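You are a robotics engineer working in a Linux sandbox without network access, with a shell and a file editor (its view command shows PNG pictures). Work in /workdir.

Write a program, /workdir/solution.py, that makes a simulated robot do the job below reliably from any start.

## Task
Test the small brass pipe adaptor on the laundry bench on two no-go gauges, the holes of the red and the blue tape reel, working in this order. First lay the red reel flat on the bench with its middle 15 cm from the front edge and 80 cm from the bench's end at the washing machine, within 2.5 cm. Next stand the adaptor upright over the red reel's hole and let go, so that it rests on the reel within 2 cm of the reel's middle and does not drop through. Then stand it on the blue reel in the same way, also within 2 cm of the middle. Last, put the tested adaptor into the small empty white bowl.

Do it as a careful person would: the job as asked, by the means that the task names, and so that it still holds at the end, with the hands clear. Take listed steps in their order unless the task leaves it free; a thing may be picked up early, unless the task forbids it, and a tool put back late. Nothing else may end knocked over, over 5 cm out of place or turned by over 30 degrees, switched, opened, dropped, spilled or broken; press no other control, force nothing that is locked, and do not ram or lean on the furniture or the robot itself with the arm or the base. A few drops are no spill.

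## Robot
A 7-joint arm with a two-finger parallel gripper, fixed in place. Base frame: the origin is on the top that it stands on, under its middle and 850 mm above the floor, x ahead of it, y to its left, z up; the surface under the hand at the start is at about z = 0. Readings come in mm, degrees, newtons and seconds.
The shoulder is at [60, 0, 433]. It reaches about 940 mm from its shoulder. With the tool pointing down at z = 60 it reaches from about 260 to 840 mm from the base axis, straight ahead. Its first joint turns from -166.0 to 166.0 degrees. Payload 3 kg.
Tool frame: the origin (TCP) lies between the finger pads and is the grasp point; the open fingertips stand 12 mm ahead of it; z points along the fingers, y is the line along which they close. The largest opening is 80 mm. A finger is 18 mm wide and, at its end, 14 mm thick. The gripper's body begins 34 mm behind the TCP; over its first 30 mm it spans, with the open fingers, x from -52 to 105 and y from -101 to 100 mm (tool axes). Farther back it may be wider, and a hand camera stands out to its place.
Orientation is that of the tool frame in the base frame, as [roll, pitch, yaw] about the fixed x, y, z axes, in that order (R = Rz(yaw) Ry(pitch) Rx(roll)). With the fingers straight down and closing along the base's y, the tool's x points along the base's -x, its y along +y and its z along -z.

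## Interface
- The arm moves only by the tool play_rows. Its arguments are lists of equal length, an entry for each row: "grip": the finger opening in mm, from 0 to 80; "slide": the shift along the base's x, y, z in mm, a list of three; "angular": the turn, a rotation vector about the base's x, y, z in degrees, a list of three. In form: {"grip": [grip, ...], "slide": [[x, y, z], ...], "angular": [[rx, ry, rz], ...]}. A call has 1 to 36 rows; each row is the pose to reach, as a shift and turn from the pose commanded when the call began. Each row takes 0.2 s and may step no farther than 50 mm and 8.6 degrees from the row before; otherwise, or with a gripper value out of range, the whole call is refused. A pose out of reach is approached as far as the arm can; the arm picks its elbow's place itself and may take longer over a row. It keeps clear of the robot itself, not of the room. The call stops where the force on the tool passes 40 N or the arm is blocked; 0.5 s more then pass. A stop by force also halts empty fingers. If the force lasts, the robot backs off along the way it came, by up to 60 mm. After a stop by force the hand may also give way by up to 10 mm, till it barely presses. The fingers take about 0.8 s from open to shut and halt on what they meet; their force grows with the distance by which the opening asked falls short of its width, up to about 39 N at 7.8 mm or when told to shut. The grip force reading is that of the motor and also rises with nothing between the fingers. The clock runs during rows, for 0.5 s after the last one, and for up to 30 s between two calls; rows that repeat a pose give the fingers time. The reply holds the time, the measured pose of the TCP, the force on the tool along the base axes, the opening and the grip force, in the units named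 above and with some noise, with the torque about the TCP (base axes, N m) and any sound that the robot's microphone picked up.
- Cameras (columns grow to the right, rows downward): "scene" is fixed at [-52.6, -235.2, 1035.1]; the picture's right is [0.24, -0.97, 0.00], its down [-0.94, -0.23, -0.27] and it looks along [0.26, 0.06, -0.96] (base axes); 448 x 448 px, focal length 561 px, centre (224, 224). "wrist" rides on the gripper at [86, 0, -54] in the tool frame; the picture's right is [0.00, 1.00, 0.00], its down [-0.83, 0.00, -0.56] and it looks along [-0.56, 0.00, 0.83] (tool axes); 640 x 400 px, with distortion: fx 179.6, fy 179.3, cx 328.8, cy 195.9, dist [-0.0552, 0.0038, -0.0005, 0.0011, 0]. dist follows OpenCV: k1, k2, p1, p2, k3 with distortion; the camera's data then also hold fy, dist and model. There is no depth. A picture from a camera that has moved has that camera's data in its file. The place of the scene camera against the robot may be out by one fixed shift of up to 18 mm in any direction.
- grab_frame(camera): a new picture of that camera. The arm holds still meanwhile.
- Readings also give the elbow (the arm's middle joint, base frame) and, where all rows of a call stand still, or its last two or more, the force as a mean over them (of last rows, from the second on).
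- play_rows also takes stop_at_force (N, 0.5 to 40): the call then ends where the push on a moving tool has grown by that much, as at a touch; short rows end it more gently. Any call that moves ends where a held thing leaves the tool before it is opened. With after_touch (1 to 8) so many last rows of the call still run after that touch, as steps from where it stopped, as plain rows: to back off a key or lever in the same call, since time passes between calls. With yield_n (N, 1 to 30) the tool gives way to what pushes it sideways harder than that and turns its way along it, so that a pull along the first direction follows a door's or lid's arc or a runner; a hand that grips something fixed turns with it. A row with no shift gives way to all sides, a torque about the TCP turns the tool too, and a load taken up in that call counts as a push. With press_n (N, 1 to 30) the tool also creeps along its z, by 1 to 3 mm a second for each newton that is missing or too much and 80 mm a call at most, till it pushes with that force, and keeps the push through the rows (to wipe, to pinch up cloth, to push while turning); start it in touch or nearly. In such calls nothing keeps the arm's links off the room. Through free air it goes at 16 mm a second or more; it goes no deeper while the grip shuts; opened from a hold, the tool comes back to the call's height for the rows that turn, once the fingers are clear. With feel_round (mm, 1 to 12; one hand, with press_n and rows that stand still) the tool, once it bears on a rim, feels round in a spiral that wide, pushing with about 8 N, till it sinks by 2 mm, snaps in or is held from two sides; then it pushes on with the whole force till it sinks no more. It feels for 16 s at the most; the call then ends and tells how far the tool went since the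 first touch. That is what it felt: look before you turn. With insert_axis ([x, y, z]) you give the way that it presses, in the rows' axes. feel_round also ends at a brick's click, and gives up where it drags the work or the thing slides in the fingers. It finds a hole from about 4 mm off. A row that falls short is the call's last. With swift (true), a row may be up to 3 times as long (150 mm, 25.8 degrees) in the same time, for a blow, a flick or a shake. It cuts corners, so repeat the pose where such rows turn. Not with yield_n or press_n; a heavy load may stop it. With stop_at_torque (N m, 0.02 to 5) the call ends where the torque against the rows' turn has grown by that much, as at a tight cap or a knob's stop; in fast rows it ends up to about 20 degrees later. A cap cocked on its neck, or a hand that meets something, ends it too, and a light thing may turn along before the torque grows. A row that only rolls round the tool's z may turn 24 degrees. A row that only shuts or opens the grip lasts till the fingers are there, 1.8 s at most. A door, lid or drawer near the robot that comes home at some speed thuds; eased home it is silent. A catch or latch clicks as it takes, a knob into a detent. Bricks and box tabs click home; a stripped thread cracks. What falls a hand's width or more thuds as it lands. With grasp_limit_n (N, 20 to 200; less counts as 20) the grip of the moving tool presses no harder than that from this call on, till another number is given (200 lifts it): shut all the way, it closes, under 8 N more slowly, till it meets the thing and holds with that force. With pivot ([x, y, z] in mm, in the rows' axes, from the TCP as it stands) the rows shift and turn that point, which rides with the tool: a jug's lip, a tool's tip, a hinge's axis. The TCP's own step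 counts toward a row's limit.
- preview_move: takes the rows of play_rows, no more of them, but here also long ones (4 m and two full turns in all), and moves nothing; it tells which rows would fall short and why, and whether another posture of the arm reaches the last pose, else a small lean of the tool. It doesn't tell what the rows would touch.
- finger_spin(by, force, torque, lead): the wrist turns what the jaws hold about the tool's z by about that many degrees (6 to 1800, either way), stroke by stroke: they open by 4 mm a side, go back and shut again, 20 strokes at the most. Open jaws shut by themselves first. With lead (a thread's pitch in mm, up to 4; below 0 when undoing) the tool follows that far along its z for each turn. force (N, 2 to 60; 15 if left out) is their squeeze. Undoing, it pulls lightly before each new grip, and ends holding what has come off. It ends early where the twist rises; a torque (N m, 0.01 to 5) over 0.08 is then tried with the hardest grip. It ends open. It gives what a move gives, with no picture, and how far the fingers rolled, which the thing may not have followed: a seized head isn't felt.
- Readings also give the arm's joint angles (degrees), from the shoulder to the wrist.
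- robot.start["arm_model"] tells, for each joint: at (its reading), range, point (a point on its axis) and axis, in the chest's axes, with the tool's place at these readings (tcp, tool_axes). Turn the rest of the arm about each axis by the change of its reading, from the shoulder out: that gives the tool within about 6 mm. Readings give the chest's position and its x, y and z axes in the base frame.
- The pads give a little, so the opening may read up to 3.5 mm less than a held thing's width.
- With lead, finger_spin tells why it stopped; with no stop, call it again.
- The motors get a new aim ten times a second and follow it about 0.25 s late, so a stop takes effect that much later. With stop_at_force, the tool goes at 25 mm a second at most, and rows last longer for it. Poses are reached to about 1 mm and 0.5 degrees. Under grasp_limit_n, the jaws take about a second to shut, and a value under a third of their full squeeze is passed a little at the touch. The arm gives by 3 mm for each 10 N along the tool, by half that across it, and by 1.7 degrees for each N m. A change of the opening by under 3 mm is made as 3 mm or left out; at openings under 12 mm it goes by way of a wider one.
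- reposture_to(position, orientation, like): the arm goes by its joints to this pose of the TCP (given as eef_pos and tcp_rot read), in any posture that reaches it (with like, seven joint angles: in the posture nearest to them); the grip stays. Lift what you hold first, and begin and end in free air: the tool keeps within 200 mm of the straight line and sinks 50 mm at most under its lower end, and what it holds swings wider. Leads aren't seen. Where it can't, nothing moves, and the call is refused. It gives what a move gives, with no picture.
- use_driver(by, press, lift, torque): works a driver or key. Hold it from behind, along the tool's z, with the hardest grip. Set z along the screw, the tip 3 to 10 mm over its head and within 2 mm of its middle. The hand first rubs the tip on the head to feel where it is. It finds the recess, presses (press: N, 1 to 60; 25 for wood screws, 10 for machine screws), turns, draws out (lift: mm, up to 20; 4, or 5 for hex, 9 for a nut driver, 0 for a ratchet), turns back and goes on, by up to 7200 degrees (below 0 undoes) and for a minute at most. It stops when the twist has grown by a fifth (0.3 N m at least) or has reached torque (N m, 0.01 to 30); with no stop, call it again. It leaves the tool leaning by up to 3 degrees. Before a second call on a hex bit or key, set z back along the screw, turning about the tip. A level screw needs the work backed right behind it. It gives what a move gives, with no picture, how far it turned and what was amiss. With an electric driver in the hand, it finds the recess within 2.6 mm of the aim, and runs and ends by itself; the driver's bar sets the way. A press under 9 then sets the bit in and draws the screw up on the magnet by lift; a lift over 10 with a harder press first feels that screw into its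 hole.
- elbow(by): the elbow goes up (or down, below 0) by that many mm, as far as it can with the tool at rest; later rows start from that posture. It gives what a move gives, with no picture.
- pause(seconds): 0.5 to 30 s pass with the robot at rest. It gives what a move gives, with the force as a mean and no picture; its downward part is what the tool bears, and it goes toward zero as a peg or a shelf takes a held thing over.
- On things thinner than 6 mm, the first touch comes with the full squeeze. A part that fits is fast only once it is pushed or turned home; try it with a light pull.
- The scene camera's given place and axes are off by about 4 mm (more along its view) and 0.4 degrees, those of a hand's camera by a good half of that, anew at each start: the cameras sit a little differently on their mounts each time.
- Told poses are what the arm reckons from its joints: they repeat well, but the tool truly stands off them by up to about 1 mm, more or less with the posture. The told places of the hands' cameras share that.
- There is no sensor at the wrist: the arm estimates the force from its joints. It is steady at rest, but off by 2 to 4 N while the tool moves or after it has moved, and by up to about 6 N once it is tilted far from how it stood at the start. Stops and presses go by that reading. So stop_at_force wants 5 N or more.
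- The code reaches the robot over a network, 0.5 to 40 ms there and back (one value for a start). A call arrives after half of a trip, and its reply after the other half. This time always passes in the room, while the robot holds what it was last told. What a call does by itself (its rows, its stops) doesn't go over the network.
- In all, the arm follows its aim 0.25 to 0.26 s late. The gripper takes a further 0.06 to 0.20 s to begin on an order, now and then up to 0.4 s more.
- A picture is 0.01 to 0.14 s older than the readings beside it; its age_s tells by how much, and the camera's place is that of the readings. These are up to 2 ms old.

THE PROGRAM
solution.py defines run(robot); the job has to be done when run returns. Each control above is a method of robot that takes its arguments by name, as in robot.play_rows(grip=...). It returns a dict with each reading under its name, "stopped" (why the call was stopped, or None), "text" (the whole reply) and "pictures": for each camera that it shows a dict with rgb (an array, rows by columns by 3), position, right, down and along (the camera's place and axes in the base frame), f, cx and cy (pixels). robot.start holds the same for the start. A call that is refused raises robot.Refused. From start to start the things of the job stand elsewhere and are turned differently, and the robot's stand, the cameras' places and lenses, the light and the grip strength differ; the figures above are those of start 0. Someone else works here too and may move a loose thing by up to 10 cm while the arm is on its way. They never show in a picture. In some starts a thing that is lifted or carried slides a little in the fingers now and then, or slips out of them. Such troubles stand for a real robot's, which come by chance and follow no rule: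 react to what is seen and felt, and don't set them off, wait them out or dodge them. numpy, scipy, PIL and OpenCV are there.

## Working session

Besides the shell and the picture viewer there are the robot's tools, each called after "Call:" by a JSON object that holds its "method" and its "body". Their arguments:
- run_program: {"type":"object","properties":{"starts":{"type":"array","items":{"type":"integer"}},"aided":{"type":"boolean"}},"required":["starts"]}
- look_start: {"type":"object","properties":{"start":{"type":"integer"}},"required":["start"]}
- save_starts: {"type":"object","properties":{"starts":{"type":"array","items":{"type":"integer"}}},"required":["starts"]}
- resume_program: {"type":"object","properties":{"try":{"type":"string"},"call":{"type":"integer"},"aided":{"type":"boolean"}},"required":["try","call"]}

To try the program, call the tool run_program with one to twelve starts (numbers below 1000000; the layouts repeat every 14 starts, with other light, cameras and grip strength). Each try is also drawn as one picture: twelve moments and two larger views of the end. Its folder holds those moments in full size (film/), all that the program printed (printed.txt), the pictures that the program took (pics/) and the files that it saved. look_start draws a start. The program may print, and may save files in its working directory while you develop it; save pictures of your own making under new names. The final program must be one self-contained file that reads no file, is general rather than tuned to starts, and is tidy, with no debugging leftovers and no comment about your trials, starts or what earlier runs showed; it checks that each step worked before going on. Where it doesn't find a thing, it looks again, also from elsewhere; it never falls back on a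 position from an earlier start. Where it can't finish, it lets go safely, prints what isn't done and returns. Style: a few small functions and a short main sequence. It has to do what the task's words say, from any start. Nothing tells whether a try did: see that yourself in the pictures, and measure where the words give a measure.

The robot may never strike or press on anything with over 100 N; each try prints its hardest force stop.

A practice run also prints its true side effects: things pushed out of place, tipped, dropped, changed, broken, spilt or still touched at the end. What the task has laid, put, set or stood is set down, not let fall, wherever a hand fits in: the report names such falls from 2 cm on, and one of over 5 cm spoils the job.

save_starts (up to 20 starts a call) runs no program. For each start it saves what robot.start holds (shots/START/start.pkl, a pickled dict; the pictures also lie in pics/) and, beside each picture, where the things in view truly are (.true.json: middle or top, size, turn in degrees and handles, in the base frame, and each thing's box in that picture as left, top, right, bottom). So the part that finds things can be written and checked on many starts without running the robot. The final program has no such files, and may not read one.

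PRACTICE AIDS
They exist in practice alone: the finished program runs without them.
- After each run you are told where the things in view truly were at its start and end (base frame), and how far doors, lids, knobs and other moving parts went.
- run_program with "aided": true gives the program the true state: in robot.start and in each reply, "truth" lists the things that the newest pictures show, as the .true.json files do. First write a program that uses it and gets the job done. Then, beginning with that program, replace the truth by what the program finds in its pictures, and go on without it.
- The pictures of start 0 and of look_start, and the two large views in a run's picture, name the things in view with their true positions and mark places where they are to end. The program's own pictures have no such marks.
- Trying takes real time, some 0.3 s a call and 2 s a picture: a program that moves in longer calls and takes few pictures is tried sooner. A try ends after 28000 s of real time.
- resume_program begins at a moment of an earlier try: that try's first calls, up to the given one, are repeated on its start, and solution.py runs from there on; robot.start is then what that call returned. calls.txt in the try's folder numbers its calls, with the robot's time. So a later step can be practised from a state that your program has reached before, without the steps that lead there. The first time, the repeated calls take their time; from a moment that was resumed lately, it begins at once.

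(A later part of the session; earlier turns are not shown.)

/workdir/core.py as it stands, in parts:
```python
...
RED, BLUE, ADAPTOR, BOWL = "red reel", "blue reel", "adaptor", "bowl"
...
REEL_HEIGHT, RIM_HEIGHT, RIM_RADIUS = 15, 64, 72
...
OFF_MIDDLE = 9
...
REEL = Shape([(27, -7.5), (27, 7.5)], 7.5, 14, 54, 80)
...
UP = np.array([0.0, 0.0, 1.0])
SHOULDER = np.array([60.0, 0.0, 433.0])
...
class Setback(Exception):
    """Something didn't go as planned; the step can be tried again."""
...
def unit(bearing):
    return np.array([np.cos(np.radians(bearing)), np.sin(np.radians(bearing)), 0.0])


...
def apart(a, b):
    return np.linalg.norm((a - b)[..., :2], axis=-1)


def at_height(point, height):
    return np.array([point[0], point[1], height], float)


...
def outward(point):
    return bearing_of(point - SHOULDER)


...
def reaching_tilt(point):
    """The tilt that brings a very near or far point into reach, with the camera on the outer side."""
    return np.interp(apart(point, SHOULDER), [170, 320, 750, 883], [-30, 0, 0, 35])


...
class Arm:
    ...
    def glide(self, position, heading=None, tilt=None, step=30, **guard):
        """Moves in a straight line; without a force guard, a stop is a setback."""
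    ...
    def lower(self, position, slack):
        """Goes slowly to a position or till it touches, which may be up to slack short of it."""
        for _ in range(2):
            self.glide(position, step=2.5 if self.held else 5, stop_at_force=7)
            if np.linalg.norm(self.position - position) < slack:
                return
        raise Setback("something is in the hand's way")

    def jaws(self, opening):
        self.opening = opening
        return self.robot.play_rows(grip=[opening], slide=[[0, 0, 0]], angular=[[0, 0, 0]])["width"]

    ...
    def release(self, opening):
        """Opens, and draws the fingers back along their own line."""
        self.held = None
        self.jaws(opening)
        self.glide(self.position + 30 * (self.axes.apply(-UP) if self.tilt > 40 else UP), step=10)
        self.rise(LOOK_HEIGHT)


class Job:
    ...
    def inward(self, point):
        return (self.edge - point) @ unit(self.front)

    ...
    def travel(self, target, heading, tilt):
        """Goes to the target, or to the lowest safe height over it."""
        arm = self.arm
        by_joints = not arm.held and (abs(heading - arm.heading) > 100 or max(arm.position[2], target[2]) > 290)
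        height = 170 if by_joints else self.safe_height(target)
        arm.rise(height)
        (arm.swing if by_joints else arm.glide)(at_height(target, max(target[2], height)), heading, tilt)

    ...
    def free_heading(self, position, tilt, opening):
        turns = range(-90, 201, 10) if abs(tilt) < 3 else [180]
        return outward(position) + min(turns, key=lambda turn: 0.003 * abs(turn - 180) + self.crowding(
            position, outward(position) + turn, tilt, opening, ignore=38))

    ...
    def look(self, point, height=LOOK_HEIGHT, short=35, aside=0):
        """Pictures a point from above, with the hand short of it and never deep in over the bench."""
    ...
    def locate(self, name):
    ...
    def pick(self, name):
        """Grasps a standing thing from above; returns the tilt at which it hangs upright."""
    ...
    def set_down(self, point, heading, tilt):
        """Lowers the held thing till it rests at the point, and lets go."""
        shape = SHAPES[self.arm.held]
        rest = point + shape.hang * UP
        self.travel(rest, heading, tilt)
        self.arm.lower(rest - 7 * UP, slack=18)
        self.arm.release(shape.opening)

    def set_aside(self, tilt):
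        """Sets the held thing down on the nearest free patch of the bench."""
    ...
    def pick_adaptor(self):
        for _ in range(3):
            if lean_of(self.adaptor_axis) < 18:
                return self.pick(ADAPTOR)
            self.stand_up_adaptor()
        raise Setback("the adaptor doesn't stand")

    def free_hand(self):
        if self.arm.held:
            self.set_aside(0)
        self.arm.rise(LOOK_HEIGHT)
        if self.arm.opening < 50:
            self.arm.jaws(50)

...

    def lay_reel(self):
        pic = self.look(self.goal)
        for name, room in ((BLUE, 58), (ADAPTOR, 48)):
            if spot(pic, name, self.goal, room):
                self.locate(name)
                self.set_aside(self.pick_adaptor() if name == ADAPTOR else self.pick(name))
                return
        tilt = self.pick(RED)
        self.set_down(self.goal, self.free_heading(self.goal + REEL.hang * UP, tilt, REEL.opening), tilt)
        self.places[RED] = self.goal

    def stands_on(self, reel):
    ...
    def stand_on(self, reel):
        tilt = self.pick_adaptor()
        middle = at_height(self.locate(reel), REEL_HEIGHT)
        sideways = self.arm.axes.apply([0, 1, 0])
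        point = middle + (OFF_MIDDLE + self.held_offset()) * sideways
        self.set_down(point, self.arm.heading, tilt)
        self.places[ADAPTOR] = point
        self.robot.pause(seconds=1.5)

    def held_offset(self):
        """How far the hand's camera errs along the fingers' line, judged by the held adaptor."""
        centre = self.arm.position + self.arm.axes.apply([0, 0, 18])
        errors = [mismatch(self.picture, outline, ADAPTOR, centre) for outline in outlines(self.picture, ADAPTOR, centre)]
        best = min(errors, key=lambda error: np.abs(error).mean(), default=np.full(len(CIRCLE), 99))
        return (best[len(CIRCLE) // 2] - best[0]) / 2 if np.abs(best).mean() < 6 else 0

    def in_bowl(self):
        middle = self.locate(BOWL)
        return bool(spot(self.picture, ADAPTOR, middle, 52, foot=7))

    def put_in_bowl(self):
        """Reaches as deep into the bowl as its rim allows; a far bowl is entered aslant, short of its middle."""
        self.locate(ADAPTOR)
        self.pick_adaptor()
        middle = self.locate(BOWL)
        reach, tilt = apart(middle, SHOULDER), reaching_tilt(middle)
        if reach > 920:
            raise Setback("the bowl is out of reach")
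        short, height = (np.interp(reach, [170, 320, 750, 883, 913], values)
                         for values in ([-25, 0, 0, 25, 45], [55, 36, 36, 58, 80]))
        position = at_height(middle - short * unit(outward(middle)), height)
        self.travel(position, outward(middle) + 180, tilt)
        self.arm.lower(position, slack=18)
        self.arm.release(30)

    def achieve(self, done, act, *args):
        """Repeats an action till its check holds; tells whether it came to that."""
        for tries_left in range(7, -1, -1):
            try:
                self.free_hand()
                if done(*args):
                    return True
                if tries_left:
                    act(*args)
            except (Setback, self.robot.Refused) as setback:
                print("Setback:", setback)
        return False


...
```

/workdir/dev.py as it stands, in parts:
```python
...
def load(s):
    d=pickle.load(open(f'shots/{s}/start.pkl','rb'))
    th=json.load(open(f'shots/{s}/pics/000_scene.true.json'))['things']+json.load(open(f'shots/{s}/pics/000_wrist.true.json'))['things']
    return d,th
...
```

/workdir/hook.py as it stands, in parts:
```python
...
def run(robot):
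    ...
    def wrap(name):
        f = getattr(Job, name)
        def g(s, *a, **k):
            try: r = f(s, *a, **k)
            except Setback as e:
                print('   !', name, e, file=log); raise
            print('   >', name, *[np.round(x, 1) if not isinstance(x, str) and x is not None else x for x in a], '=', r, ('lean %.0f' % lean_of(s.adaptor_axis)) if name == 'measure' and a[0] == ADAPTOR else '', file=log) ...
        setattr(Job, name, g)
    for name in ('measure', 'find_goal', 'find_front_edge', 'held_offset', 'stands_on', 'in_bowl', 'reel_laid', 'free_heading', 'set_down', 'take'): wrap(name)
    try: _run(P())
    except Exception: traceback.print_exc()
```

```bash
cd /workdir && cp core.py core_v1.py && python3 - <<'EOF'
s = open('core.py').read()

# held_offset removed
a = s.index('    def held_offset(self):'); b = s.index('    def in_bowl(self):')
s = s[:a] + s[b:]
s = s.replace('''        sideways = self.arm.axes.apply([0, 1, 0])
        point = middle + (OFF_MIDDLE + self.held_offset()) * sideways
        self.set_down(point, self.arm.heading, tilt)
        self.places[ADAPTOR] = point
''', '''        self.set_down(middle + self.arm.axes.apply([0, OFF_MIDDLE, 0]), self.arm.heading, tilt)
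''')
s = s.replace('''        self.arm.lower(rest - 7 * UP, slack=18)
        self.arm.release(shape.opening)
''', '''        self.arm.lower(rest - 7 * UP, slack=18)
        self.places[self.arm.held] = point + shape.half_height * UP
        self.arm.release(shape.opening)
''')
s = s.replace('''        self.set_down(self.goal, self.free_heading(self.goal + REEL.hang * UP, tilt, REEL.opening), tilt)
        self.places[RED] = self.goal
''', '''        self.set_down(self.goal, self.free_heading(self.goal + REEL.hang * UP, tilt, REEL.opening), tilt)
''')

# bowl
a = s.index('    def put_in_bowl(self):'); b = s.index('    def achieve(self')
s = s[:a] + '''    def put_in_bowl(self):
        self.locate(ADAPTOR)
        self.pick_adaptor()
        self.reach_into_bowl()
        self.arm.release(30)

''' + s[b:]
s = s.replace('''    def free_hand(self):
''', '''    def reach_into_bowl(self):
        """Goes as deep into the bowl as its rim allows; a far bowl is entered aslant, short of its middle."""
        middle = self.locate(BOWL)
        reach, tilt = apart(middle, SHOULDER), reaching_tilt(middle)
        if reach > 920:
            raise Setback("the bowl is out of reach")
        short, height = (np.interp(reach, [170, 320, 750, 883, 913], values)
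                         for values in ([-25, 0, 0, 25, 45], [55, 36, 36, 58, 80]))
        position = at_height(middle - short * unit(outward(middle)), height)
        self.travel(position, outward(middle) + 180, tilt)
        self.arm.lower(position, slack=18)

    def room_by_bowl(self, middle):
        """By how much a bowl at this place would keep clear of the things and of a hand on the red reel."""
        needs = {RED: RIM_RADIUS + 48, BLUE: RIM_RADIUS + 20, ADAPTOR: RIM_RADIUS + 15}
        return min([apart(middle, self.places[name]) - need for name, need in needs.items() if name in self.places]
                   + [apart(middle, self.goal) - needs[RED], self.inward(middle) - 50])

    def push_bowl_aside(self):
        """Slides the bowl a little way, from inside, to where it leaves more room."""
        middle, play = self.places[BOWL], 33
        length = np.clip(12 - self.room_by_bowl(middle), 20, 42)
        way = max(map(unit, range(0, 360, 15)), key=lambda way: self.room_by_bowl(middle + length * way))
        self.arm.jaws(0)
        self.reach_into_bowl()
        start = self.arm.position
        self.arm.glide(start + (play + length) * way, step=5, stop_at_force=15)
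        self.arm.glide(self.arm.position - 20 * way)
        self.places[BOWL] = middle + length * way

    def free_hand(self):
''')
s = s.replace('''    def lay_reel(self):
        pic = self.look(self.goal)
''', '''    def lay_reel(self):
        """Lays the red reel at its place, or first clears away one thing that is in the way."""
        if apart(self.locate(BOWL), np.array([self.goal, self.places[RED]])).min() < RIM_RADIUS + 48:
            return self.push_bowl_aside()
        pic = self.look(self.goal)
''')
s = s.replace('''                self.set_aside(self.pick_adaptor() if name == ADAPTOR else self.pick(name))
                return
''', '''                return self.set_aside(self.pick_adaptor() if name == ADAPTOR else self.pick(name))
''')
open('core.py', 'w').write(s)
h = open('hook.py').read().replace("'held_offset', ", "'push_bowl_aside', ")
open('hook.py', 'w').write(h)
EOF
cat core.py hook.py > solution.py
python3 - <<'EOF'
import json,glob,numpy as np
for s in range(14):
    f=glob.glob(f'/workdir/shots/{s}/**/*scene*.true.json',recursive=True)[0]
    T=json.load(open(f)); T=T if isinstance(T,list) else T.get('things',T)
    d={}
    for t in T:
        d.setdefault(t['name'],[]).append(t)
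    top=[t for t in T if 'top' in t and 'bench' in t['name']]
    if s==0: print([ (t['name']) for t in T]); print(top)
    try:
        t=top[0]; y=np.radians(t.get('yaw',t.get('turn'))); R=np.array([[np.cos(y),-np.sin(y)],[np.sin(y),np.cos(y)]])
        g=np.array(t['top'][:2])+R@[-25,-220]
        w=np.array(d['small bowl'][0]['centre'][:2])
        print(s,'bowl-goal %.0f'%np.hypot(*(w-g)),[ '%s %.0f'%(t['name'][:14],np.hypot(*(w-t['centre'][:2]))) for t in T if 'reel' in t['name'] or 'brass' in t['name']])
    except Exception as e: print(s,'err',repr(e))
EOF
```

```text
['thread tape reel', 'laundry bench', 'brass pipe fitting', 'thread tape reel', 'small bowl', 'ultrasonic bath lid']
[{'name': 'laundry bench', 'top': [442.0, -131.0, 0.0], 'size': [1500.0, 700.0], 'yaw': -45.0}]
0 bowl-goal 163 ['thread tape re 318', 'brass pipe fit 380', 'thread tape re 259']
1 bowl-goal 277 ['thread tape re 438', 'brass pipe fit 158', 'thread tape re 360']
2 bowl-goal 180 ['thread tape re 325', 'brass pipe fit 195', 'thread tape re 270']
3 bowl-goal 305 ['thread tape re 463', 'brass pipe fit 410', 'thread tape re 373']
4 bowl-goal 162 ['thread tape re 349', 'brass pipe fit 183', 'thread tape re 253']
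5 bowl-goal 242 ['thread tape re 337', 'brass pipe fit 130', 'thread tape re 347']
6 bowl-goal 182 ['thread tape re 359', 'brass pipe fit 451', 'thread tape re 273']
7 bowl-goal 217 ['thread tape re 371', 'brass pipe fit 230', 'thread tape re 310']
8 bowl-goal 140 ['thread tape re 304', 'brass pipe fit 222', 'thread tape re 230']
9 bowl-goal 261 ['thread tape re 383', 'brass pipe fit 244', 'thread tape re 330']
10 bowl-goal 320 ['thread tape re 464', 'brass pipe fit 563', 'thread tape re 400']
11 bowl-goal 230 ['thread tape re 401', 'brass pipe fit 333', 'thread tape re 306']
12 bowl-goal 211 ['thread tape re 387', 'brass pipe fit 405', 'thread tape re 305']
13 bowl-goal 224 ['thread tape re 366', 'brass pipe fit 152', 'thread tape re 263']
```

Call:
{"method": "run_program", "body": {"starts": [8,4,5,6,7,9,11,12,13], "aided": true}}

```text
start 8: the program ran to its end; ended at 182 s after 134 calls; force stops 0; side effects: small bowl was pushed out of place; picture: runs/013_start8/film.png
truly, at the start (base frame, mm): thread tape reel middle [29.0, -646.0, 8.0], turned 80.0 degrees; laundry bench top [220.0, -505.0, 0.0], turned -90.0 degrees; brass pipe fitting middle [-8.0, -562.0, 17.0], turned 33.0 degrees; thread tape reel middle [63.0, -569.0, 8.0], turned -89.0 degrees; small bowl middle [24.0, -342.0, 33.0], turned 9.0 degrees
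truly, at the end (base frame, mm): thread tape reel middle [3.0, -470.0, 8.0], turned 85.0 degrees; laundry bench top [220.0, -505.0, 0.0], turned -90.0 degrees; brass pipe fitting middle [-34.0, -357.0, 21.0], turned 38.0 degrees; thread tape reel middle [63.0, -569.0, 8.0], turned -89.0 degrees; small bowl middle [-32.0, -349.0, 33.0], turned 4.0 degrees; finger ring middle [150.0, -360.0, 4.0], turned -90.0 degrees; rechargeable battery middle [175.0, -456.0, 7.0], turned -90.0 degrees; rechargeable battery middle [160.0, -536.0, 7.0], turned -90.0 degrees; bangle middle [180.0, -280.0, 4.0], turned -90.0 degrees; stain brush middle [165.0, -630.0, 17.0], turned -82.0 degrees; left charger spring contact middle [297.0, -506.0, 23.0], slid to -0.0 (shut 0.0, open 4.0); right charger spring contact middle [297.0, -554.0, 23.0], slid to -0.0 (shut 0.0, open 4.0); battery charger middle [330.0, -530.0, 16.0], turned -90.0 degrees; olive soap bar middle [170.0, -740.0, 15.0], turned -96.0 degrees; right arm of the reading glasses middle [181.0, -129.0, 15.0], turned to -0.0 degrees (shut 0.0, open 92.0); reading glasses middle [175.0, -130.0, 8.0], turned -86.0 degrees
truly, parts that move: right charger spring contact slides from 0 (shut) to 4 (open) mm: -0 at the start, -0 to -0 on the way, -0 at the end; left charger spring contact slides from 0 (shut) to 4 (open) mm: -0 at the start, -0 to -0 on the way, -0 at the end; ultrasonic bath lid turns from 0 (shut) to 105 (open) degrees: -0 at the start, -0 to -0 on the way, -0 at the end; right arm of the reading glasses turns from 0 (shut) to 92 (open) degrees: -0 at the start, -0 to -0 on the way, -0 at the end; left arm of the reading glasses turns from 0 (shut) to 92 (open) degrees: -0 at the start, -0 to -0 on the way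, -0 at the end; ultrasonic start button slides from 0 (shut) to 3 (open) mm: -0 at the start, -0 to -0 on the way, -0 at the end; dosing scale tare button slides from 0 (shut) to 2 (open) mm: -0 at the start, -0 to -0 on the way, -0 at the end
Done: measure out the red reel's place
Done: lay the red reel there
Done: stand the adaptor on the red reel
Done: stand the adaptor on the blue reel
Done: put the adaptor into the bowl
Done: see that the red reel is still at its place

start 4: the program ran to its end; ended at 147 s after 116 calls; force stops 0; side effects: none; picture: runs/013_start4/film.png
truly, at the start (base frame, mm): thread tape reel middle [325.0, 285.0, 8.0], turned 179.0 degrees; laundry bench top [576.0, 265.0, 0.0], turned -135.0 degrees; brass pipe fitting middle [388.0, 511.0, 17.0], turned -102.0 degrees; thread tape reel middle [433.0, 320.0, 8.0], turned 89.0 degrees; small bowl middle [570.0, 533.0, 33.0], turned -60.0 degrees; stain brush middle [449.0, 216.0, 17.0], turned -127.0 degrees; rechargeable battery middle [512.0, 286.0, 7.0], turned -135.0 degrees; rechargeable battery middle [579.0, 332.0, 7.0], turned -135.0 degrees; olive soap bar middle [375.0, 134.0, 15.0], turned -141.0 degrees; finger ring middle [629.0, 417.0, 4.0], turned -135.0 degrees; battery charger middle [636.0, 170.0, 16.0], turned -135.0 degrees; dosing cup middle [304.0, 35.0, 49.0], turned -135.0 degrees; bangle middle [707.0, 453.0, 4.0], turned -135.0 degrees
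truly, at the end (base frame, mm): thread tape reel middle [434.0, 432.0, 8.0], turned 131.0 degrees; laundry bench top [576.0, 265.0, 0.0], turned -135.0 degrees; brass pipe fitting middle [570.0, 536.0, 21.0], turned -155.0 degrees; thread tape reel middle [433.0, 320.0, 8.0], turned 89.0 degrees; small bowl middle [570.0, 533.0, 33.0], turned -59.0 degrees; rechargeable battery middle [512.0, 286.0, 7.0], turned -135.0 degrees; stain brush middle [449.0, 216.0, 17.0], turned -127.0 degrees; rechargeable battery middle [579.0, 332.0, 7.0], turned -135.0 degrees; finger ring middle [629.0, 417.0, 4.0], turned -135.0 degrees; olive soap bar middle [375.0, 134.0, 15.0], turned -141.0 degrees; left charger spring contact middle [630.0, 210.0, 23.0], slid to -0.0 (shut 0.0, open 4.0); right charger spring contact middle [596.0, 176.0, 23.0], slid to -0.0 (shut 0.0, open 4.0); bangle middle [707.0, 453.0, 4.0], turned -135.0 degrees; top mending drawer middle [503.0, 403.0, -194.0], slid to 0.0 (shut 0.0, open 430.0); battery charger middle [636.0, 170.0, 16.0], turned -135.0 degrees; dosing cup middle [304.0, 35.0, 49.0], turned -135.0 degrees
truly, parts that move: dosing scale tare button slides from 0 (shut) to 2 (open) mm: -0 at the start, -0 to -0 on the way, -0 at the end; washing liquid dispenser pump slides from 0 (shut) to 13 (open) mm: -0 at the start, -0 to -0 on the way, -0 at the end; left arm of the reading glasses turns from 0 (shut) to 92 (open) degrees: -0 at the start, -0 to -0 on the way, -0 at the end; ultrasonic bath lid turns from 0 (shut) to 105 (open) degrees: -0 at the start, -0 to -0 on the way, -0 at the end; top mending drawer slides from 0 (shut) to 430 (open) mm: 0 at the start, 0 to 0 on the way, 0 at the end; left charger spring contact slides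 from 0 (shut) to 4 (open) mm: -0 at the start, -0 to -0 on the way, -0 at the end; right charger spring contact slides from 0 (shut) to 4 (open) mm: -0 at the start, -0 to -0 on the way, -0 at the end
Done: measure out the red reel's place
Done: lay the red reel there
Setback: the adaptor has been moved
Done: stand the adaptor on the red reel
Done: stand the adaptor on the blue reel
Done: put the adaptor into the bowl
Done: see that the red reel is still at its place

start 5: the program ran to its end; ended at 136 s after 104 calls; force stops 0; side effects: none; picture: runs/013_start5/film.png
truly, at the start (base frame, mm): thread tape reel middle [358.0, 378.0, 8.0], turned -36.0 degrees; laundry bench top [576.0, 265.0, 0.0], turned -135.0 degrees; brass pipe fitting middle [491.0, 538.0, 17.0], turned -171.0 degrees; thread tape reel middle [436.0, 323.0, 8.0], turned 122.0 degrees; small bowl middle [561.0, 647.0, 33.0], turned -165.0 degrees; stain brush middle [449.0, 216.0, 17.0], turned -127.0 degrees; rechargeable battery middle [512.0, 286.0, 7.0], turned -135.0 degrees; olive soap bar middle [375.0, 134.0, 15.0], turned -141.0 degrees; rechargeable battery middle [579.0, 332.0, 7.0], turned -135.0 degrees; dosing cup middle [304.0, 35.0, 49.0], turned -135.0 degrees; battery charger middle [636.0, 170.0, 16.0], turned -135.0 degrees; finger ring middle [629.0, 417.0, 4.0], turned -135.0 degrees
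truly, at the end (base frame, mm): thread tape reel middle [435.0, 432.0, 8.0], turned -9.0 degrees; laundry bench top [576.0, 265.0, 0.0], turned -135.0 degrees; brass pipe fitting middle [564.0, 651.0, 21.0], turned 151.0 degrees; thread tape reel middle [436.0, 323.0, 8.0], turned 122.0 degrees; small bowl middle [561.0, 647.0, 33.0], turned -165.0 degrees; rechargeable battery middle [512.0, 286.0, 7.0], turned -135.0 degrees; rechargeable battery middle [579.0, 332.0, 7.0], turned -135.0 degrees; stain brush middle [449.0, 216.0, 17.0], turned -127.0 degrees; finger ring middle [629.0, 417.0, 4.0], turned -135.0 degrees; olive soap bar middle [375.0, 134.0, 15.0], turned -141.0 degrees; left charger spring contact middle [630.0, 210.0, 23.0], slid to -0.0 (shut 0.0, open 4.0); right charger spring contact middle [596.0, 176.0, 23.0], slid to -0.0 (shut 0.0, open 4.0); bangle middle [707.0, 453.0, 4.0], turned -135.0 degrees; battery charger middle [636.0, 170.0, 16.0], turned -135.0 degrees; dosing cup middle [304.0, 35.0, 49.0], turned -135.0 degrees; reading glasses middle [810.0, 562.0, 8.0], turned -131.0 degrees
truly, parts that move: dosing scale tare button slides from 0 (shut) to 2 (open) mm: -0 at the start, -0 to -0 on the way, -0 at the end; right charger spring contact slides from 0 (shut) to 4 (open) mm: -0 at the start, -0 to -0 on the way, -0 at the end; washing liquid dispenser pump slides from 0 (shut) to 13 (open) mm: -0 at the start, -0 to -0 on the way, -0 at the end; right arm of the reading glasses turns from 0 (shut) to 92 (open) degrees: -0 at the start, -0 to -0 on the way, -0 at the end; left arm of the reading glasses turns from 0 (shut) to 92 (open) degrees: -0 at the start, -0 to -0 on the way, -0 at the end; ultrasonic start button slides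 from 0 (shut) to 3 (open) mm: -0 at the start, -0 to -0 on the way, -0 at the end; ultrasonic bath lid turns from 0 (shut) to 105 (open) degrees: -0 at the start, -0 to -0 on the way, -0 at the end; left charger spring contact slides from 0 (shut) to 4 (open) mm: -0 at the start, -0 to -0 on the way, -0 at the end
Done: measure out the red reel's place
Done: lay the red reel there
Done: stand the adaptor on the red reel
Done: stand the adaptor on the blue reel
Done: put the adaptor into the bowl
Done: see that the red reel is still at its place

start 6: the program ran to its end; ended at 135 s after 104 calls; force stops 0; side effects: none; picture: runs/013_start6/film.png
truly, at the start (base frame, mm): thread tape reel middle [318.0, 389.0, 8.0], turned -135.0 degrees; laundry bench top [612.0, 301.0, 0.0], turned -135.0 degrees; brass pipe fitting middle [240.0, 339.0, 17.0], turned 99.0 degrees; thread tape reel middle [456.0, 366.0, 8.0], turned -144.0 degrees; small bowl middle [617.0, 587.0, 33.0], turned -18.0 degrees; stain brush middle [484.0, 251.0, 17.0], turned -127.0 degrees; rechargeable battery middle [547.0, 321.0, 7.0], turned -135.0 degrees; olive soap bar middle [410.0, 170.0, 15.0], turned -141.0 degrees
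truly, at the end (base frame, mm): thread tape reel middle [464.0, 465.0, 8.0], turned -123.0 degrees; laundry bench top [612.0, 301.0, 0.0], turned -135.0 degrees; brass pipe fitting middle [615.0, 587.0, 21.0], turned 28.0 degrees; thread tape reel middle [456.0, 366.0, 8.0], turned -144.0 degrees; small bowl middle [617.0, 587.0, 33.0], turned -18.0 degrees; rechargeable battery middle [547.0, 321.0, 7.0], turned -135.0 degrees; stain brush middle [484.0, 251.0, 17.0], turned -127.0 degrees; rechargeable battery middle [615.0, 367.0, 7.0], turned -135.0 degrees; finger ring middle [665.0, 453.0, 4.0], turned -135.0 degrees; olive soap bar middle [410.0, 170.0, 15.0], turned -141.0 degrees; left charger spring contact middle [665.0, 246.0, 23.0], slid to -0.0 (shut 0.0, open 4.0); right charger spring contact middle [631.0, 212.0, 23.0], slid to -0.0 (shut 0.0, open 4.0); bangle middle [742.0, 488.0, 4.0], turned -135.0 degrees; battery charger middle [672.0, 205.0, 16.0], turned -135.0 degrees; dosing cup middle [339.0, 71.0, 49.0], turned -135.0 degrees
truly, parts that move: dosing scale tare button slides from 0 (shut) to 2 (open) mm: -0 at the start, -0 to -0 on the way, -0 at the end; washing liquid dispenser pump slides from 0 (shut) to 13 (open) mm: -0 at the start, -0 to -0 on the way, -0 at the end; right arm of the reading glasses turns from 0 (shut) to 92 (open) degrees: -0 at the start, -0 to -0 on the way, -0 at the end; left arm of the reading glasses turns from 0 (shut) to 92 (open) degrees: -0 at the start, -0 to -0 on the way, -0 at the end; ultrasonic bath lid turns from 0 (shut) to 105 (open) degrees: -0 at the start, -0 to -0 on the way, -0 at the end; left charger spring contact slides from 0 (shut) to 4 (open) mm: -0 at the start, -0 to -0 on the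 way, -0 at the end; right charger spring contact slides from 0 (shut) to 4 (open) mm: -0 at the start, -0 to -0 on the way, -0 at the end
Done: measure out the red reel's place
Done: lay the red reel there
Done: stand the adaptor on the red reel
Done: stand the adaptor on the blue reel
Done: put the adaptor into the bowl
Done: see that the red reel is still at its place

start 7: the program ran to its end; ended at 132 s after 103 calls; force stops 0; side effects: none; picture: runs/013_start7/film.png
truly, at the start (base frame, mm): thread tape reel middle [330.0, 327.0, 8.0], turned 142.0 degrees; laundry bench top [576.0, 265.0, 0.0], turned -135.0 degrees; brass pipe fitting middle [365.0, 513.0, 17.0], turned 90.0 degrees; thread tape reel middle [438.0, 328.0, 8.0], turned 128.0 degrees; small bowl middle [575.0, 606.0, 33.0], turned -143.0 degrees; stain brush middle [449.0, 216.0, 17.0], turned -127.0 degrees; rechargeable battery middle [512.0, 286.0, 7.0], turned -135.0 degrees; rechargeable battery middle [579.0, 332.0, 7.0], turned -135.0 degrees; finger ring middle [629.0, 417.0, 4.0], turned -135.0 degrees; olive soap bar middle [375.0, 134.0, 15.0], turned -141.0 degrees; battery charger middle [636.0, 170.0, 16.0], turned -135.0 degrees; bangle middle [707.0, 453.0, 4.0], turned -135.0 degrees; dosing cup middle [304.0, 35.0, 49.0], turned -135.0 degrees
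truly, at the end (base frame, mm): thread tape reel middle [442.0, 437.0, 8.0], turned 151.0 degrees; laundry bench top [576.0, 265.0, 0.0], turned -135.0 degrees; brass pipe fitting middle [576.0, 607.0, 21.0], turned 46.0 degrees; thread tape reel middle [438.0, 328.0, 8.0], turned 128.0 degrees; small bowl middle [575.0, 606.0, 33.0], turned -143.0 degrees; rechargeable battery middle [512.0, 286.0, 7.0], turned -135.0 degrees; rechargeable battery middle [579.0, 332.0, 7.0], turned -135.0 degrees; stain brush middle [449.0, 216.0, 17.0], turned -127.0 degrees; finger ring middle [629.0, 417.0, 4.0], turned -135.0 degrees; olive soap bar middle [375.0, 134.0, 15.0], turned -141.0 degrees; left charger spring contact middle [630.0, 210.0, 23.0], slid to -0.0 (shut 0.0, open 4.0); right charger spring contact middle [596.0, 176.0, 23.0], slid to -0.0 (shut 0.0, open 4.0); bangle middle [707.0, 453.0, 4.0], turned -135.0 degrees; battery charger middle [636.0, 170.0, 16.0], turned -135.0 degrees; dosing cup middle [304.0, 35.0, 49.0], turned -135.0 degrees; reading glasses middle [810.0, 562.0, 8.0], turned -131.0 degrees
truly, parts that move: dosing scale tare button slides from 0 (shut) to 2 (open) mm: -0 at the start, -0 to -0 on the way, -0 at the end; right charger spring contact slides from 0 (shut) to 4 (open) mm: -0 at the start, -0 to -0 on the way, -0 at the end; washing liquid dispenser pump slides from 0 (shut) to 13 (open) mm: -0 at the start, -0 to -0 on the way, -0 at the end; right arm of the reading glasses turns from 0 (shut) to 92 (open) degrees: -0 at the start, -0 to -0 on the way, -0 at the end; left arm of the reading glasses turns from 0 (shut) to 92 (open) degrees: -0 at the start, -0 to -0 on the way, -0 at the end; ultrasonic bath lid turns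 from 0 (shut) to 105 (open) degrees: -0 at the start, -0 to -0 on the way, -0 at the end; left charger spring contact slides from 0 (shut) to 4 (open) mm: -0 at the start, -0 to -0 on the way, -0 at the end; top mending drawer slides from 0 (shut) to 430 (open) mm: 0 at the start, 0 to 0 on the way, 0 at the end
Done: measure out the red reel's place
Done: lay the red reel there
Done: stand the adaptor on the red reel
Done: stand the adaptor on the blue reel
Done: put the adaptor into the bowl
Done: see that the red reel is still at its place

start 9: the program ran to its end; ended at 136 s after 104 calls; force stops 0; side effects: none; picture: runs/013_start9/film.png
truly, at the start (base frame, mm): thread tape reel middle [373.0, 407.0, 8.0], turned -139.0 degrees; laundry bench top [612.0, 301.0, 0.0], turned -135.0 degrees; brass pipe fitting middle [561.0, 419.0, 17.0], turned 155.0 degrees; thread tape reel middle [467.0, 382.0, 8.0], turned -135.0 degrees; small bowl middle [684.0, 630.0, 33.0], turned 95.0 degrees; dosing cup middle [339.0, 71.0, 49.0], turned -135.0 degrees; olive soap bar middle [410.0, 170.0, 15.0], turned -141.0 degrees; stain brush middle [484.0, 251.0, 17.0], turned -127.0 degrees
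truly, at the end (base frame, mm): thread tape reel middle [476.0, 474.0, 8.0], turned -109.0 degrees; laundry bench top [612.0, 301.0, 0.0], turned -135.0 degrees; brass pipe fitting middle [657.0, 617.0, 17.0], turned 130.0 degrees; thread tape reel middle [467.0, 382.0, 8.0], turned -135.0 degrees; small bowl middle [684.0, 630.0, 33.0], turned 95.0 degrees; rechargeable battery middle [547.0, 322.0, 7.0], turned -135.0 degrees; rechargeable battery middle [615.0, 368.0, 7.0], turned -135.0 degrees; stain brush middle [484.0, 251.0, 17.0], turned -127.0 degrees; finger ring middle [665.0, 453.0, 4.0], turned -135.0 degrees; olive soap bar middle [410.0, 170.0, 15.0], turned -141.0 degrees; left charger spring contact middle [665.0, 246.0, 23.0], slid to -0.0 (shut 0.0, open 4.0); right charger spring contact middle [631.0, 212.0, 23.0], slid to -0.0 (shut 0.0, open 4.0); bangle middle [742.0, 488.0, 4.0], turned -135.0 degrees; battery charger middle [672.0, 205.0, 16.0], turned -135.0 degrees; dosing cup middle [339.0, 71.0, 49.0], turned -135.0 degrees; reading glasses middle [845.0, 598.0, 8.0], turned -131.0 degrees
truly, parts that move: dosing scale tare button slides from 0 (shut) to 2 (open) mm: -0 at the start, -0 to -0 on the way, -0 at the end; washing liquid dispenser pump slides from 0 (shut) to 13 (open) mm: -0 at the start, -0 to -0 on the way, -0 at the end; right arm of the reading glasses turns from 0 (shut) to 92 (open) degrees: -0 at the start, -0 to -0 on the way, -0 at the end; ultrasonic start button slides from 0 (shut) to 3 (open) mm: -0 at the start, -0 to -0 on the way, -0 at the end; ultrasonic bath lid turns from 0 (shut) to 105 (open) degrees: -0 at the start, -0 to -0 on the way, -0 at the end; left arm of the reading glasses turns from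 0 (shut) to 92 (open) degrees: -0 at the start, -0 to -0 on the way, -0 at the end; right charger spring contact slides from 0 (shut) to 4 (open) mm: -0 at the start, -0 to -0 on the way, -0 at the end; left charger spring contact slides from 0 (shut) to 4 (open) mm: -0 at the start, -0 to -0 on the way, -0 at the end
Done: measure out the red reel's place
Done: lay the red reel there
Done: stand the adaptor on the red reel
Done: stand the adaptor on the blue reel
Done: put the adaptor into the bowl
Done: see that the red reel is still at its place

start 11: the program ran to its end; ended at 132 s after 102 calls; force stops 0; side effects: none; picture: runs/013_start11/film.png
truly, at the start (base frame, mm): thread tape reel middle [283.0, 354.0, 8.0], turned -135.0 degrees; laundry bench top [576.0, 265.0, 0.0], turned -135.0 degrees; brass pipe fitting middle [324.0, 413.0, 17.0], turned -73.0 degrees; thread tape reel middle [431.0, 347.0, 8.0], turned -135.0 degrees; small bowl middle [597.0, 604.0, 33.0], turned 173.0 degrees; stain brush middle [449.0, 216.0, 17.0], turned -127.0 degrees
truly, at the end (base frame, mm): thread tape reel middle [437.0, 439.0, 8.0], turned -144.0 degrees; laundry bench top [576.0, 265.0, 0.0], turned -135.0 degrees; brass pipe fitting middle [598.0, 608.0, 21.0], turned -119.0 degrees; thread tape reel middle [432.0, 346.0, 8.0], turned -135.0 degrees; small bowl middle [597.0, 604.0, 33.0], turned 173.0 degrees; rechargeable battery middle [512.0, 286.0, 7.0], turned -135.0 degrees; rechargeable battery middle [579.0, 332.0, 7.0], turned -135.0 degrees; stain brush middle [449.0, 216.0, 17.0], turned -127.0 degrees; finger ring middle [629.0, 417.0, 4.0], turned -135.0 degrees; olive soap bar middle [375.0, 134.0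, 15.0], turned -141.0 degrees; left charger spring contact middle [630.0, 210.0, 23.0], slid to -0.0 (shut 0.0, open 4.0); right charger spring contact middle [596.0, 176.0, 23.0], slid to -0.0 (shut 0.0, open 4.0); bangle middle [707.0, 453.0, 4.0], turned -135.0 degrees; battery charger middle [636.0, 170.0, 16.0], turned -135.0 degrees; dosing cup middle [304.0, 35.0, 49.0], turned -135.0 degrees; reading glasses middle [810.0, 562.0, 8.0], turned -131.0 degrees
truly, parts that move: dosing scale tare button slides from 0 (shut) to 2 (open) mm: -0 at the start, -0 to -0 on the way, -0 at the end; right charger spring contact slides from 0 (shut) to 4 (open) mm: -0 at the start, -0 to -0 on the way, -0 at the end; right arm of the reading glasses turns from 0 (shut) to 92 (open) degrees: -0 at the start, -0 to -0 on the way, -0 at the end; left arm of the reading glasses turns from 0 (shut) to 92 (open) degrees: -0 at the start, -0 to -0 on the way, -0 at the end; ultrasonic start button slides from 0 (shut) to 3 (open) mm: -0 at the start, -0 to -0 on the way, -0 at the end; left charger spring contact slides from 0 (shut) to 4 (open) mm: -0 at the start, -0 to -0 on the way, -0 at the end
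Done: measure out the red reel's place
Done: lay the red reel there
Done: stand the adaptor on the red reel
Done: stand the adaptor on the blue reel
Done: put the adaptor into the bowl
Done: see that the red reel is still at its place

start 12: the program ran to its end; ended at 134 s after 102 calls; force stops 0; side effects: none; picture: runs/013_start12/film.png
truly, at the start (base frame, mm): thread tape reel middle [304.0, 389.0, 8.0], turned 173.0 degrees; laundry bench top [612.0, 301.0, 0.0], turned -135.0 degrees; brass pipe fitting middle [366.0, 313.0, 17.0], turned -98.0 degrees; thread tape reel middle [442.0, 384.0, 8.0], turned 8.0 degrees; small bowl middle [588.0, 652.0, 33.0], turned 127.0 degrees; stain brush middle [484.0, 251.0, 17.0], turned -127.0 degrees; rechargeable battery middle [547.0, 321.0, 7.0], turned -135.0 degrees; olive soap bar middle [410.0, 170.0, 15.0], turned -141.0 degrees; rechargeable battery middle [615.0, 367.0, 7.0], turned -135.0 degrees; dosing cup middle [339.0, 71.0, 49.0], turned -135.0 degrees; finger ring middle [665.0, 453.0, 4.0], turned -135.0 degrees; battery charger middle [672.0, 205.0, 16.0], turned -135.0 degrees
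truly, at the end (base frame, mm): thread tape reel middle [474.0, 473.0, 8.0], turned -176.0 degrees; laundry bench top [612.0, 301.0, 0.0], turned -135.0 degrees; brass pipe fitting middle [590.0, 675.0, 17.0], turned 154.0 degrees; thread tape reel middle [442.0, 384.0, 8.0], turned 8.0 degrees; small bowl middle [588.0, 652.0, 33.0], turned 127.0 degrees; rechargeable battery middle [547.0, 321.0, 7.0], turned -135.0 degrees; rechargeable battery middle [615.0, 367.0, 7.0], turned -135.0 degrees; stain brush middle [484.0, 251.0, 17.0], turned -127.0 degrees; finger ring middle [665.0, 453.0, 4.0], turned -135.0 degrees; olive soap bar middle [410.0, 170.0, 15.0], turned -141.0 degrees; left charger spring contact middle [665.0, 246.0, 23.0], slid to -0.0 (shut 0.0, open 4.0); right charger spring contact middle [631.0, 212.0, 23.0], slid to -0.0 (shut 0.0, open 4.0); bangle middle [742.0, 488.0, 4.0], turned -135.0 degrees; battery charger middle [672.0, 205.0, 16.0], turned -135.0 degrees; dosing cup middle [339.0, 71.0, 49.0], turned -135.0 degrees; reading glasses middle [845.0, 598.0, 8.0], turned -131.0 degrees
truly, parts that move: dosing scale tare button slides from 0 (shut) to 2 (open) mm: -0 at the start, -0 to -0 on the way, -0 at the end; washing liquid dispenser pump slides from 0 (shut) to 13 (open) mm: -0 at the start, -0 to -0 on the way, -0 at the end; right arm of the reading glasses turns from 0 (shut) to 92 (open) degrees: -0 at the start, -0 to -0 on the way, -0 at the end; left arm of the reading glasses turns from 0 (shut) to 92 (open) degrees: -0 at the start, -0 to -0 on the way, -0 at the end; ultrasonic start button slides from 0 (shut) to 3 (open) mm: -0 at the start, -0 to -0 on the way, -0 at the end; ultrasonic bath lid turns from 0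 (shut) to 105 (open) degrees: -0 at the start, -0 to -0 on the way, -0 at the end; left charger spring contact slides from 0 (shut) to 4 (open) mm: -0 at the start, -0 to -0 on the way, -0 at the end; right charger spring contact slides from 0 (shut) to 4 (open) mm: -0 at the start, -0 to -0 on the way, -0 at the end
Done: measure out the red reel's place
Done: lay the red reel there
Done: stand the adaptor on the red reel
Done: stand the adaptor on the blue reel
Done: put the adaptor into the bowl
Done: see that the red reel is still at its place

start 13: the program ran to its end; ended at 137 s after 103 calls; force stops 0; side effects: none; picture: runs/013_start13/film.png
truly, at the start (base frame, mm): thread tape reel middle [337.0, 337.0, 8.0], turned -131.0 degrees; laundry bench top [576.0, 265.0, 0.0], turned -135.0 degrees; brass pipe fitting middle [463.0, 605.0, 17.0], turned -158.0 degrees; thread tape reel middle [477.0, 353.0, 8.0], turned 42.0 degrees; small bowl middle [613.0, 578.0, 33.0], turned -84.0 degrees; stain brush middle [449.0, 216.0, 17.0], turned -127.0 degrees; olive soap bar middle [375.0, 134.0, 15.0], turned -141.0 degrees; dosing cup middle [304.0, 35.0, 49.0], turned -135.0 degrees; rechargeable battery middle [512.0, 286.0, 7.0], turned -135.0 degrees; battery charger middle [636.0, 170.0, 16.0], turned -135.0 degrees; battery charger plug middle [769.0, -48.0, 210.0], turned -135.0 degrees; dosing scale tare button middle [431.0, -56.0, 19.0], slid to -0.0 (shut 0.0, open 2.0); washing liquid dispenser pump middle [410.0, -212.0, 202.0], slid to -0.0 (shut 0.0, open 13.0); rechargeable battery middle [579.0, 332.0, 7.0], turned -135.0 degrees; dosing scale middle [530.0, -78.0, 9.0], turned -135.0 degrees; battery charger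 cord middle [745.0, 12.0, 44.0]
truly, at the end (base frame, mm): thread tape reel middle [436.0, 436.0, 8.0], turned -112.0 degrees; laundry bench top [576.0, 265.0, 0.0], turned -135.0 degrees; brass pipe fitting middle [616.0, 579.0, 21.0], turned -169.0 degrees; thread tape reel middle [477.0, 353.0, 8.0], turned 42.0 degrees; small bowl middle [613.0, 578.0, 33.0], turned -84.0 degrees; rechargeable battery middle [512.0, 286.0, 7.0], turned -135.0 degrees; rechargeable battery middle [579.0, 332.0, 7.0], turned -135.0 degrees; stain brush middle [449.0, 216.0, 17.0], turned -127.0 degrees; finger ring middle [629.0, 417.0, 4.0], turned -135.0 degrees; olive soap bar middle [375.0, 134.0, 15.0], turned -141.0 degrees; left charger spring contact middle [630.0, 210.0, 23.0], slid to -0.0 (shut 0.0, open 4.0); right charger spring contact middle [596.0, 176.0, 23.0], slid to -0.0 (shut 0.0, open 4.0); bangle middle [707.0, 453.0, 4.0], turned -135.0 degrees; battery charger middle [636.0, 170.0, 16.0], turned -135.0 degrees; dosing cup middle [304.0, 35.0, 49.0], turned -135.0 degrees; reading glasses middle [810.0, 562.0, 8.0], turned -131.0 degrees
truly, parts that move: dosing scale tare button slides from 0 (shut) to 2 (open) mm: -0 at the start, -0 to -0 on the way, -0 at the end; washing liquid dispenser pump slides from 0 (shut) to 13 (open) mm: -0 at the start, -0 to -0 on the way, -0 at the end; right charger spring contact slides from 0 (shut) to 4 (open) mm: -0 at the start, -0 to -0 on the way, -0 at the end; right arm of the reading glasses turns from 0 (shut) to 92 (open) degrees: -0 at the start, -0 to -0 on the way, -0 at the end; left arm of the reading glasses turns from 0 (shut) to 92 (open) degrees: -0 at the start, -0 to -0 on the way, -0 at the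 end; ultrasonic start button slides from 0 (shut) to 3 (open) mm: -0 at the start, -0 to -0 on the way, -0 at the end; left charger spring contact slides from 0 (shut) to 4 (open) mm: -0 at the start, -0 to -0 on the way, -0 at the end; top mending drawer slides from 0 (shut) to 430 (open) mm: 0 at the start, 0 to 0 on the way, 0 at the end
Done: measure out the red reel's place
Done: lay the red reel there
Done: stand the adaptor on the red reel
Done: stand the adaptor on the blue reel
Done: put the adaptor into the bowl
Done: see that the red reel is still at its place
```

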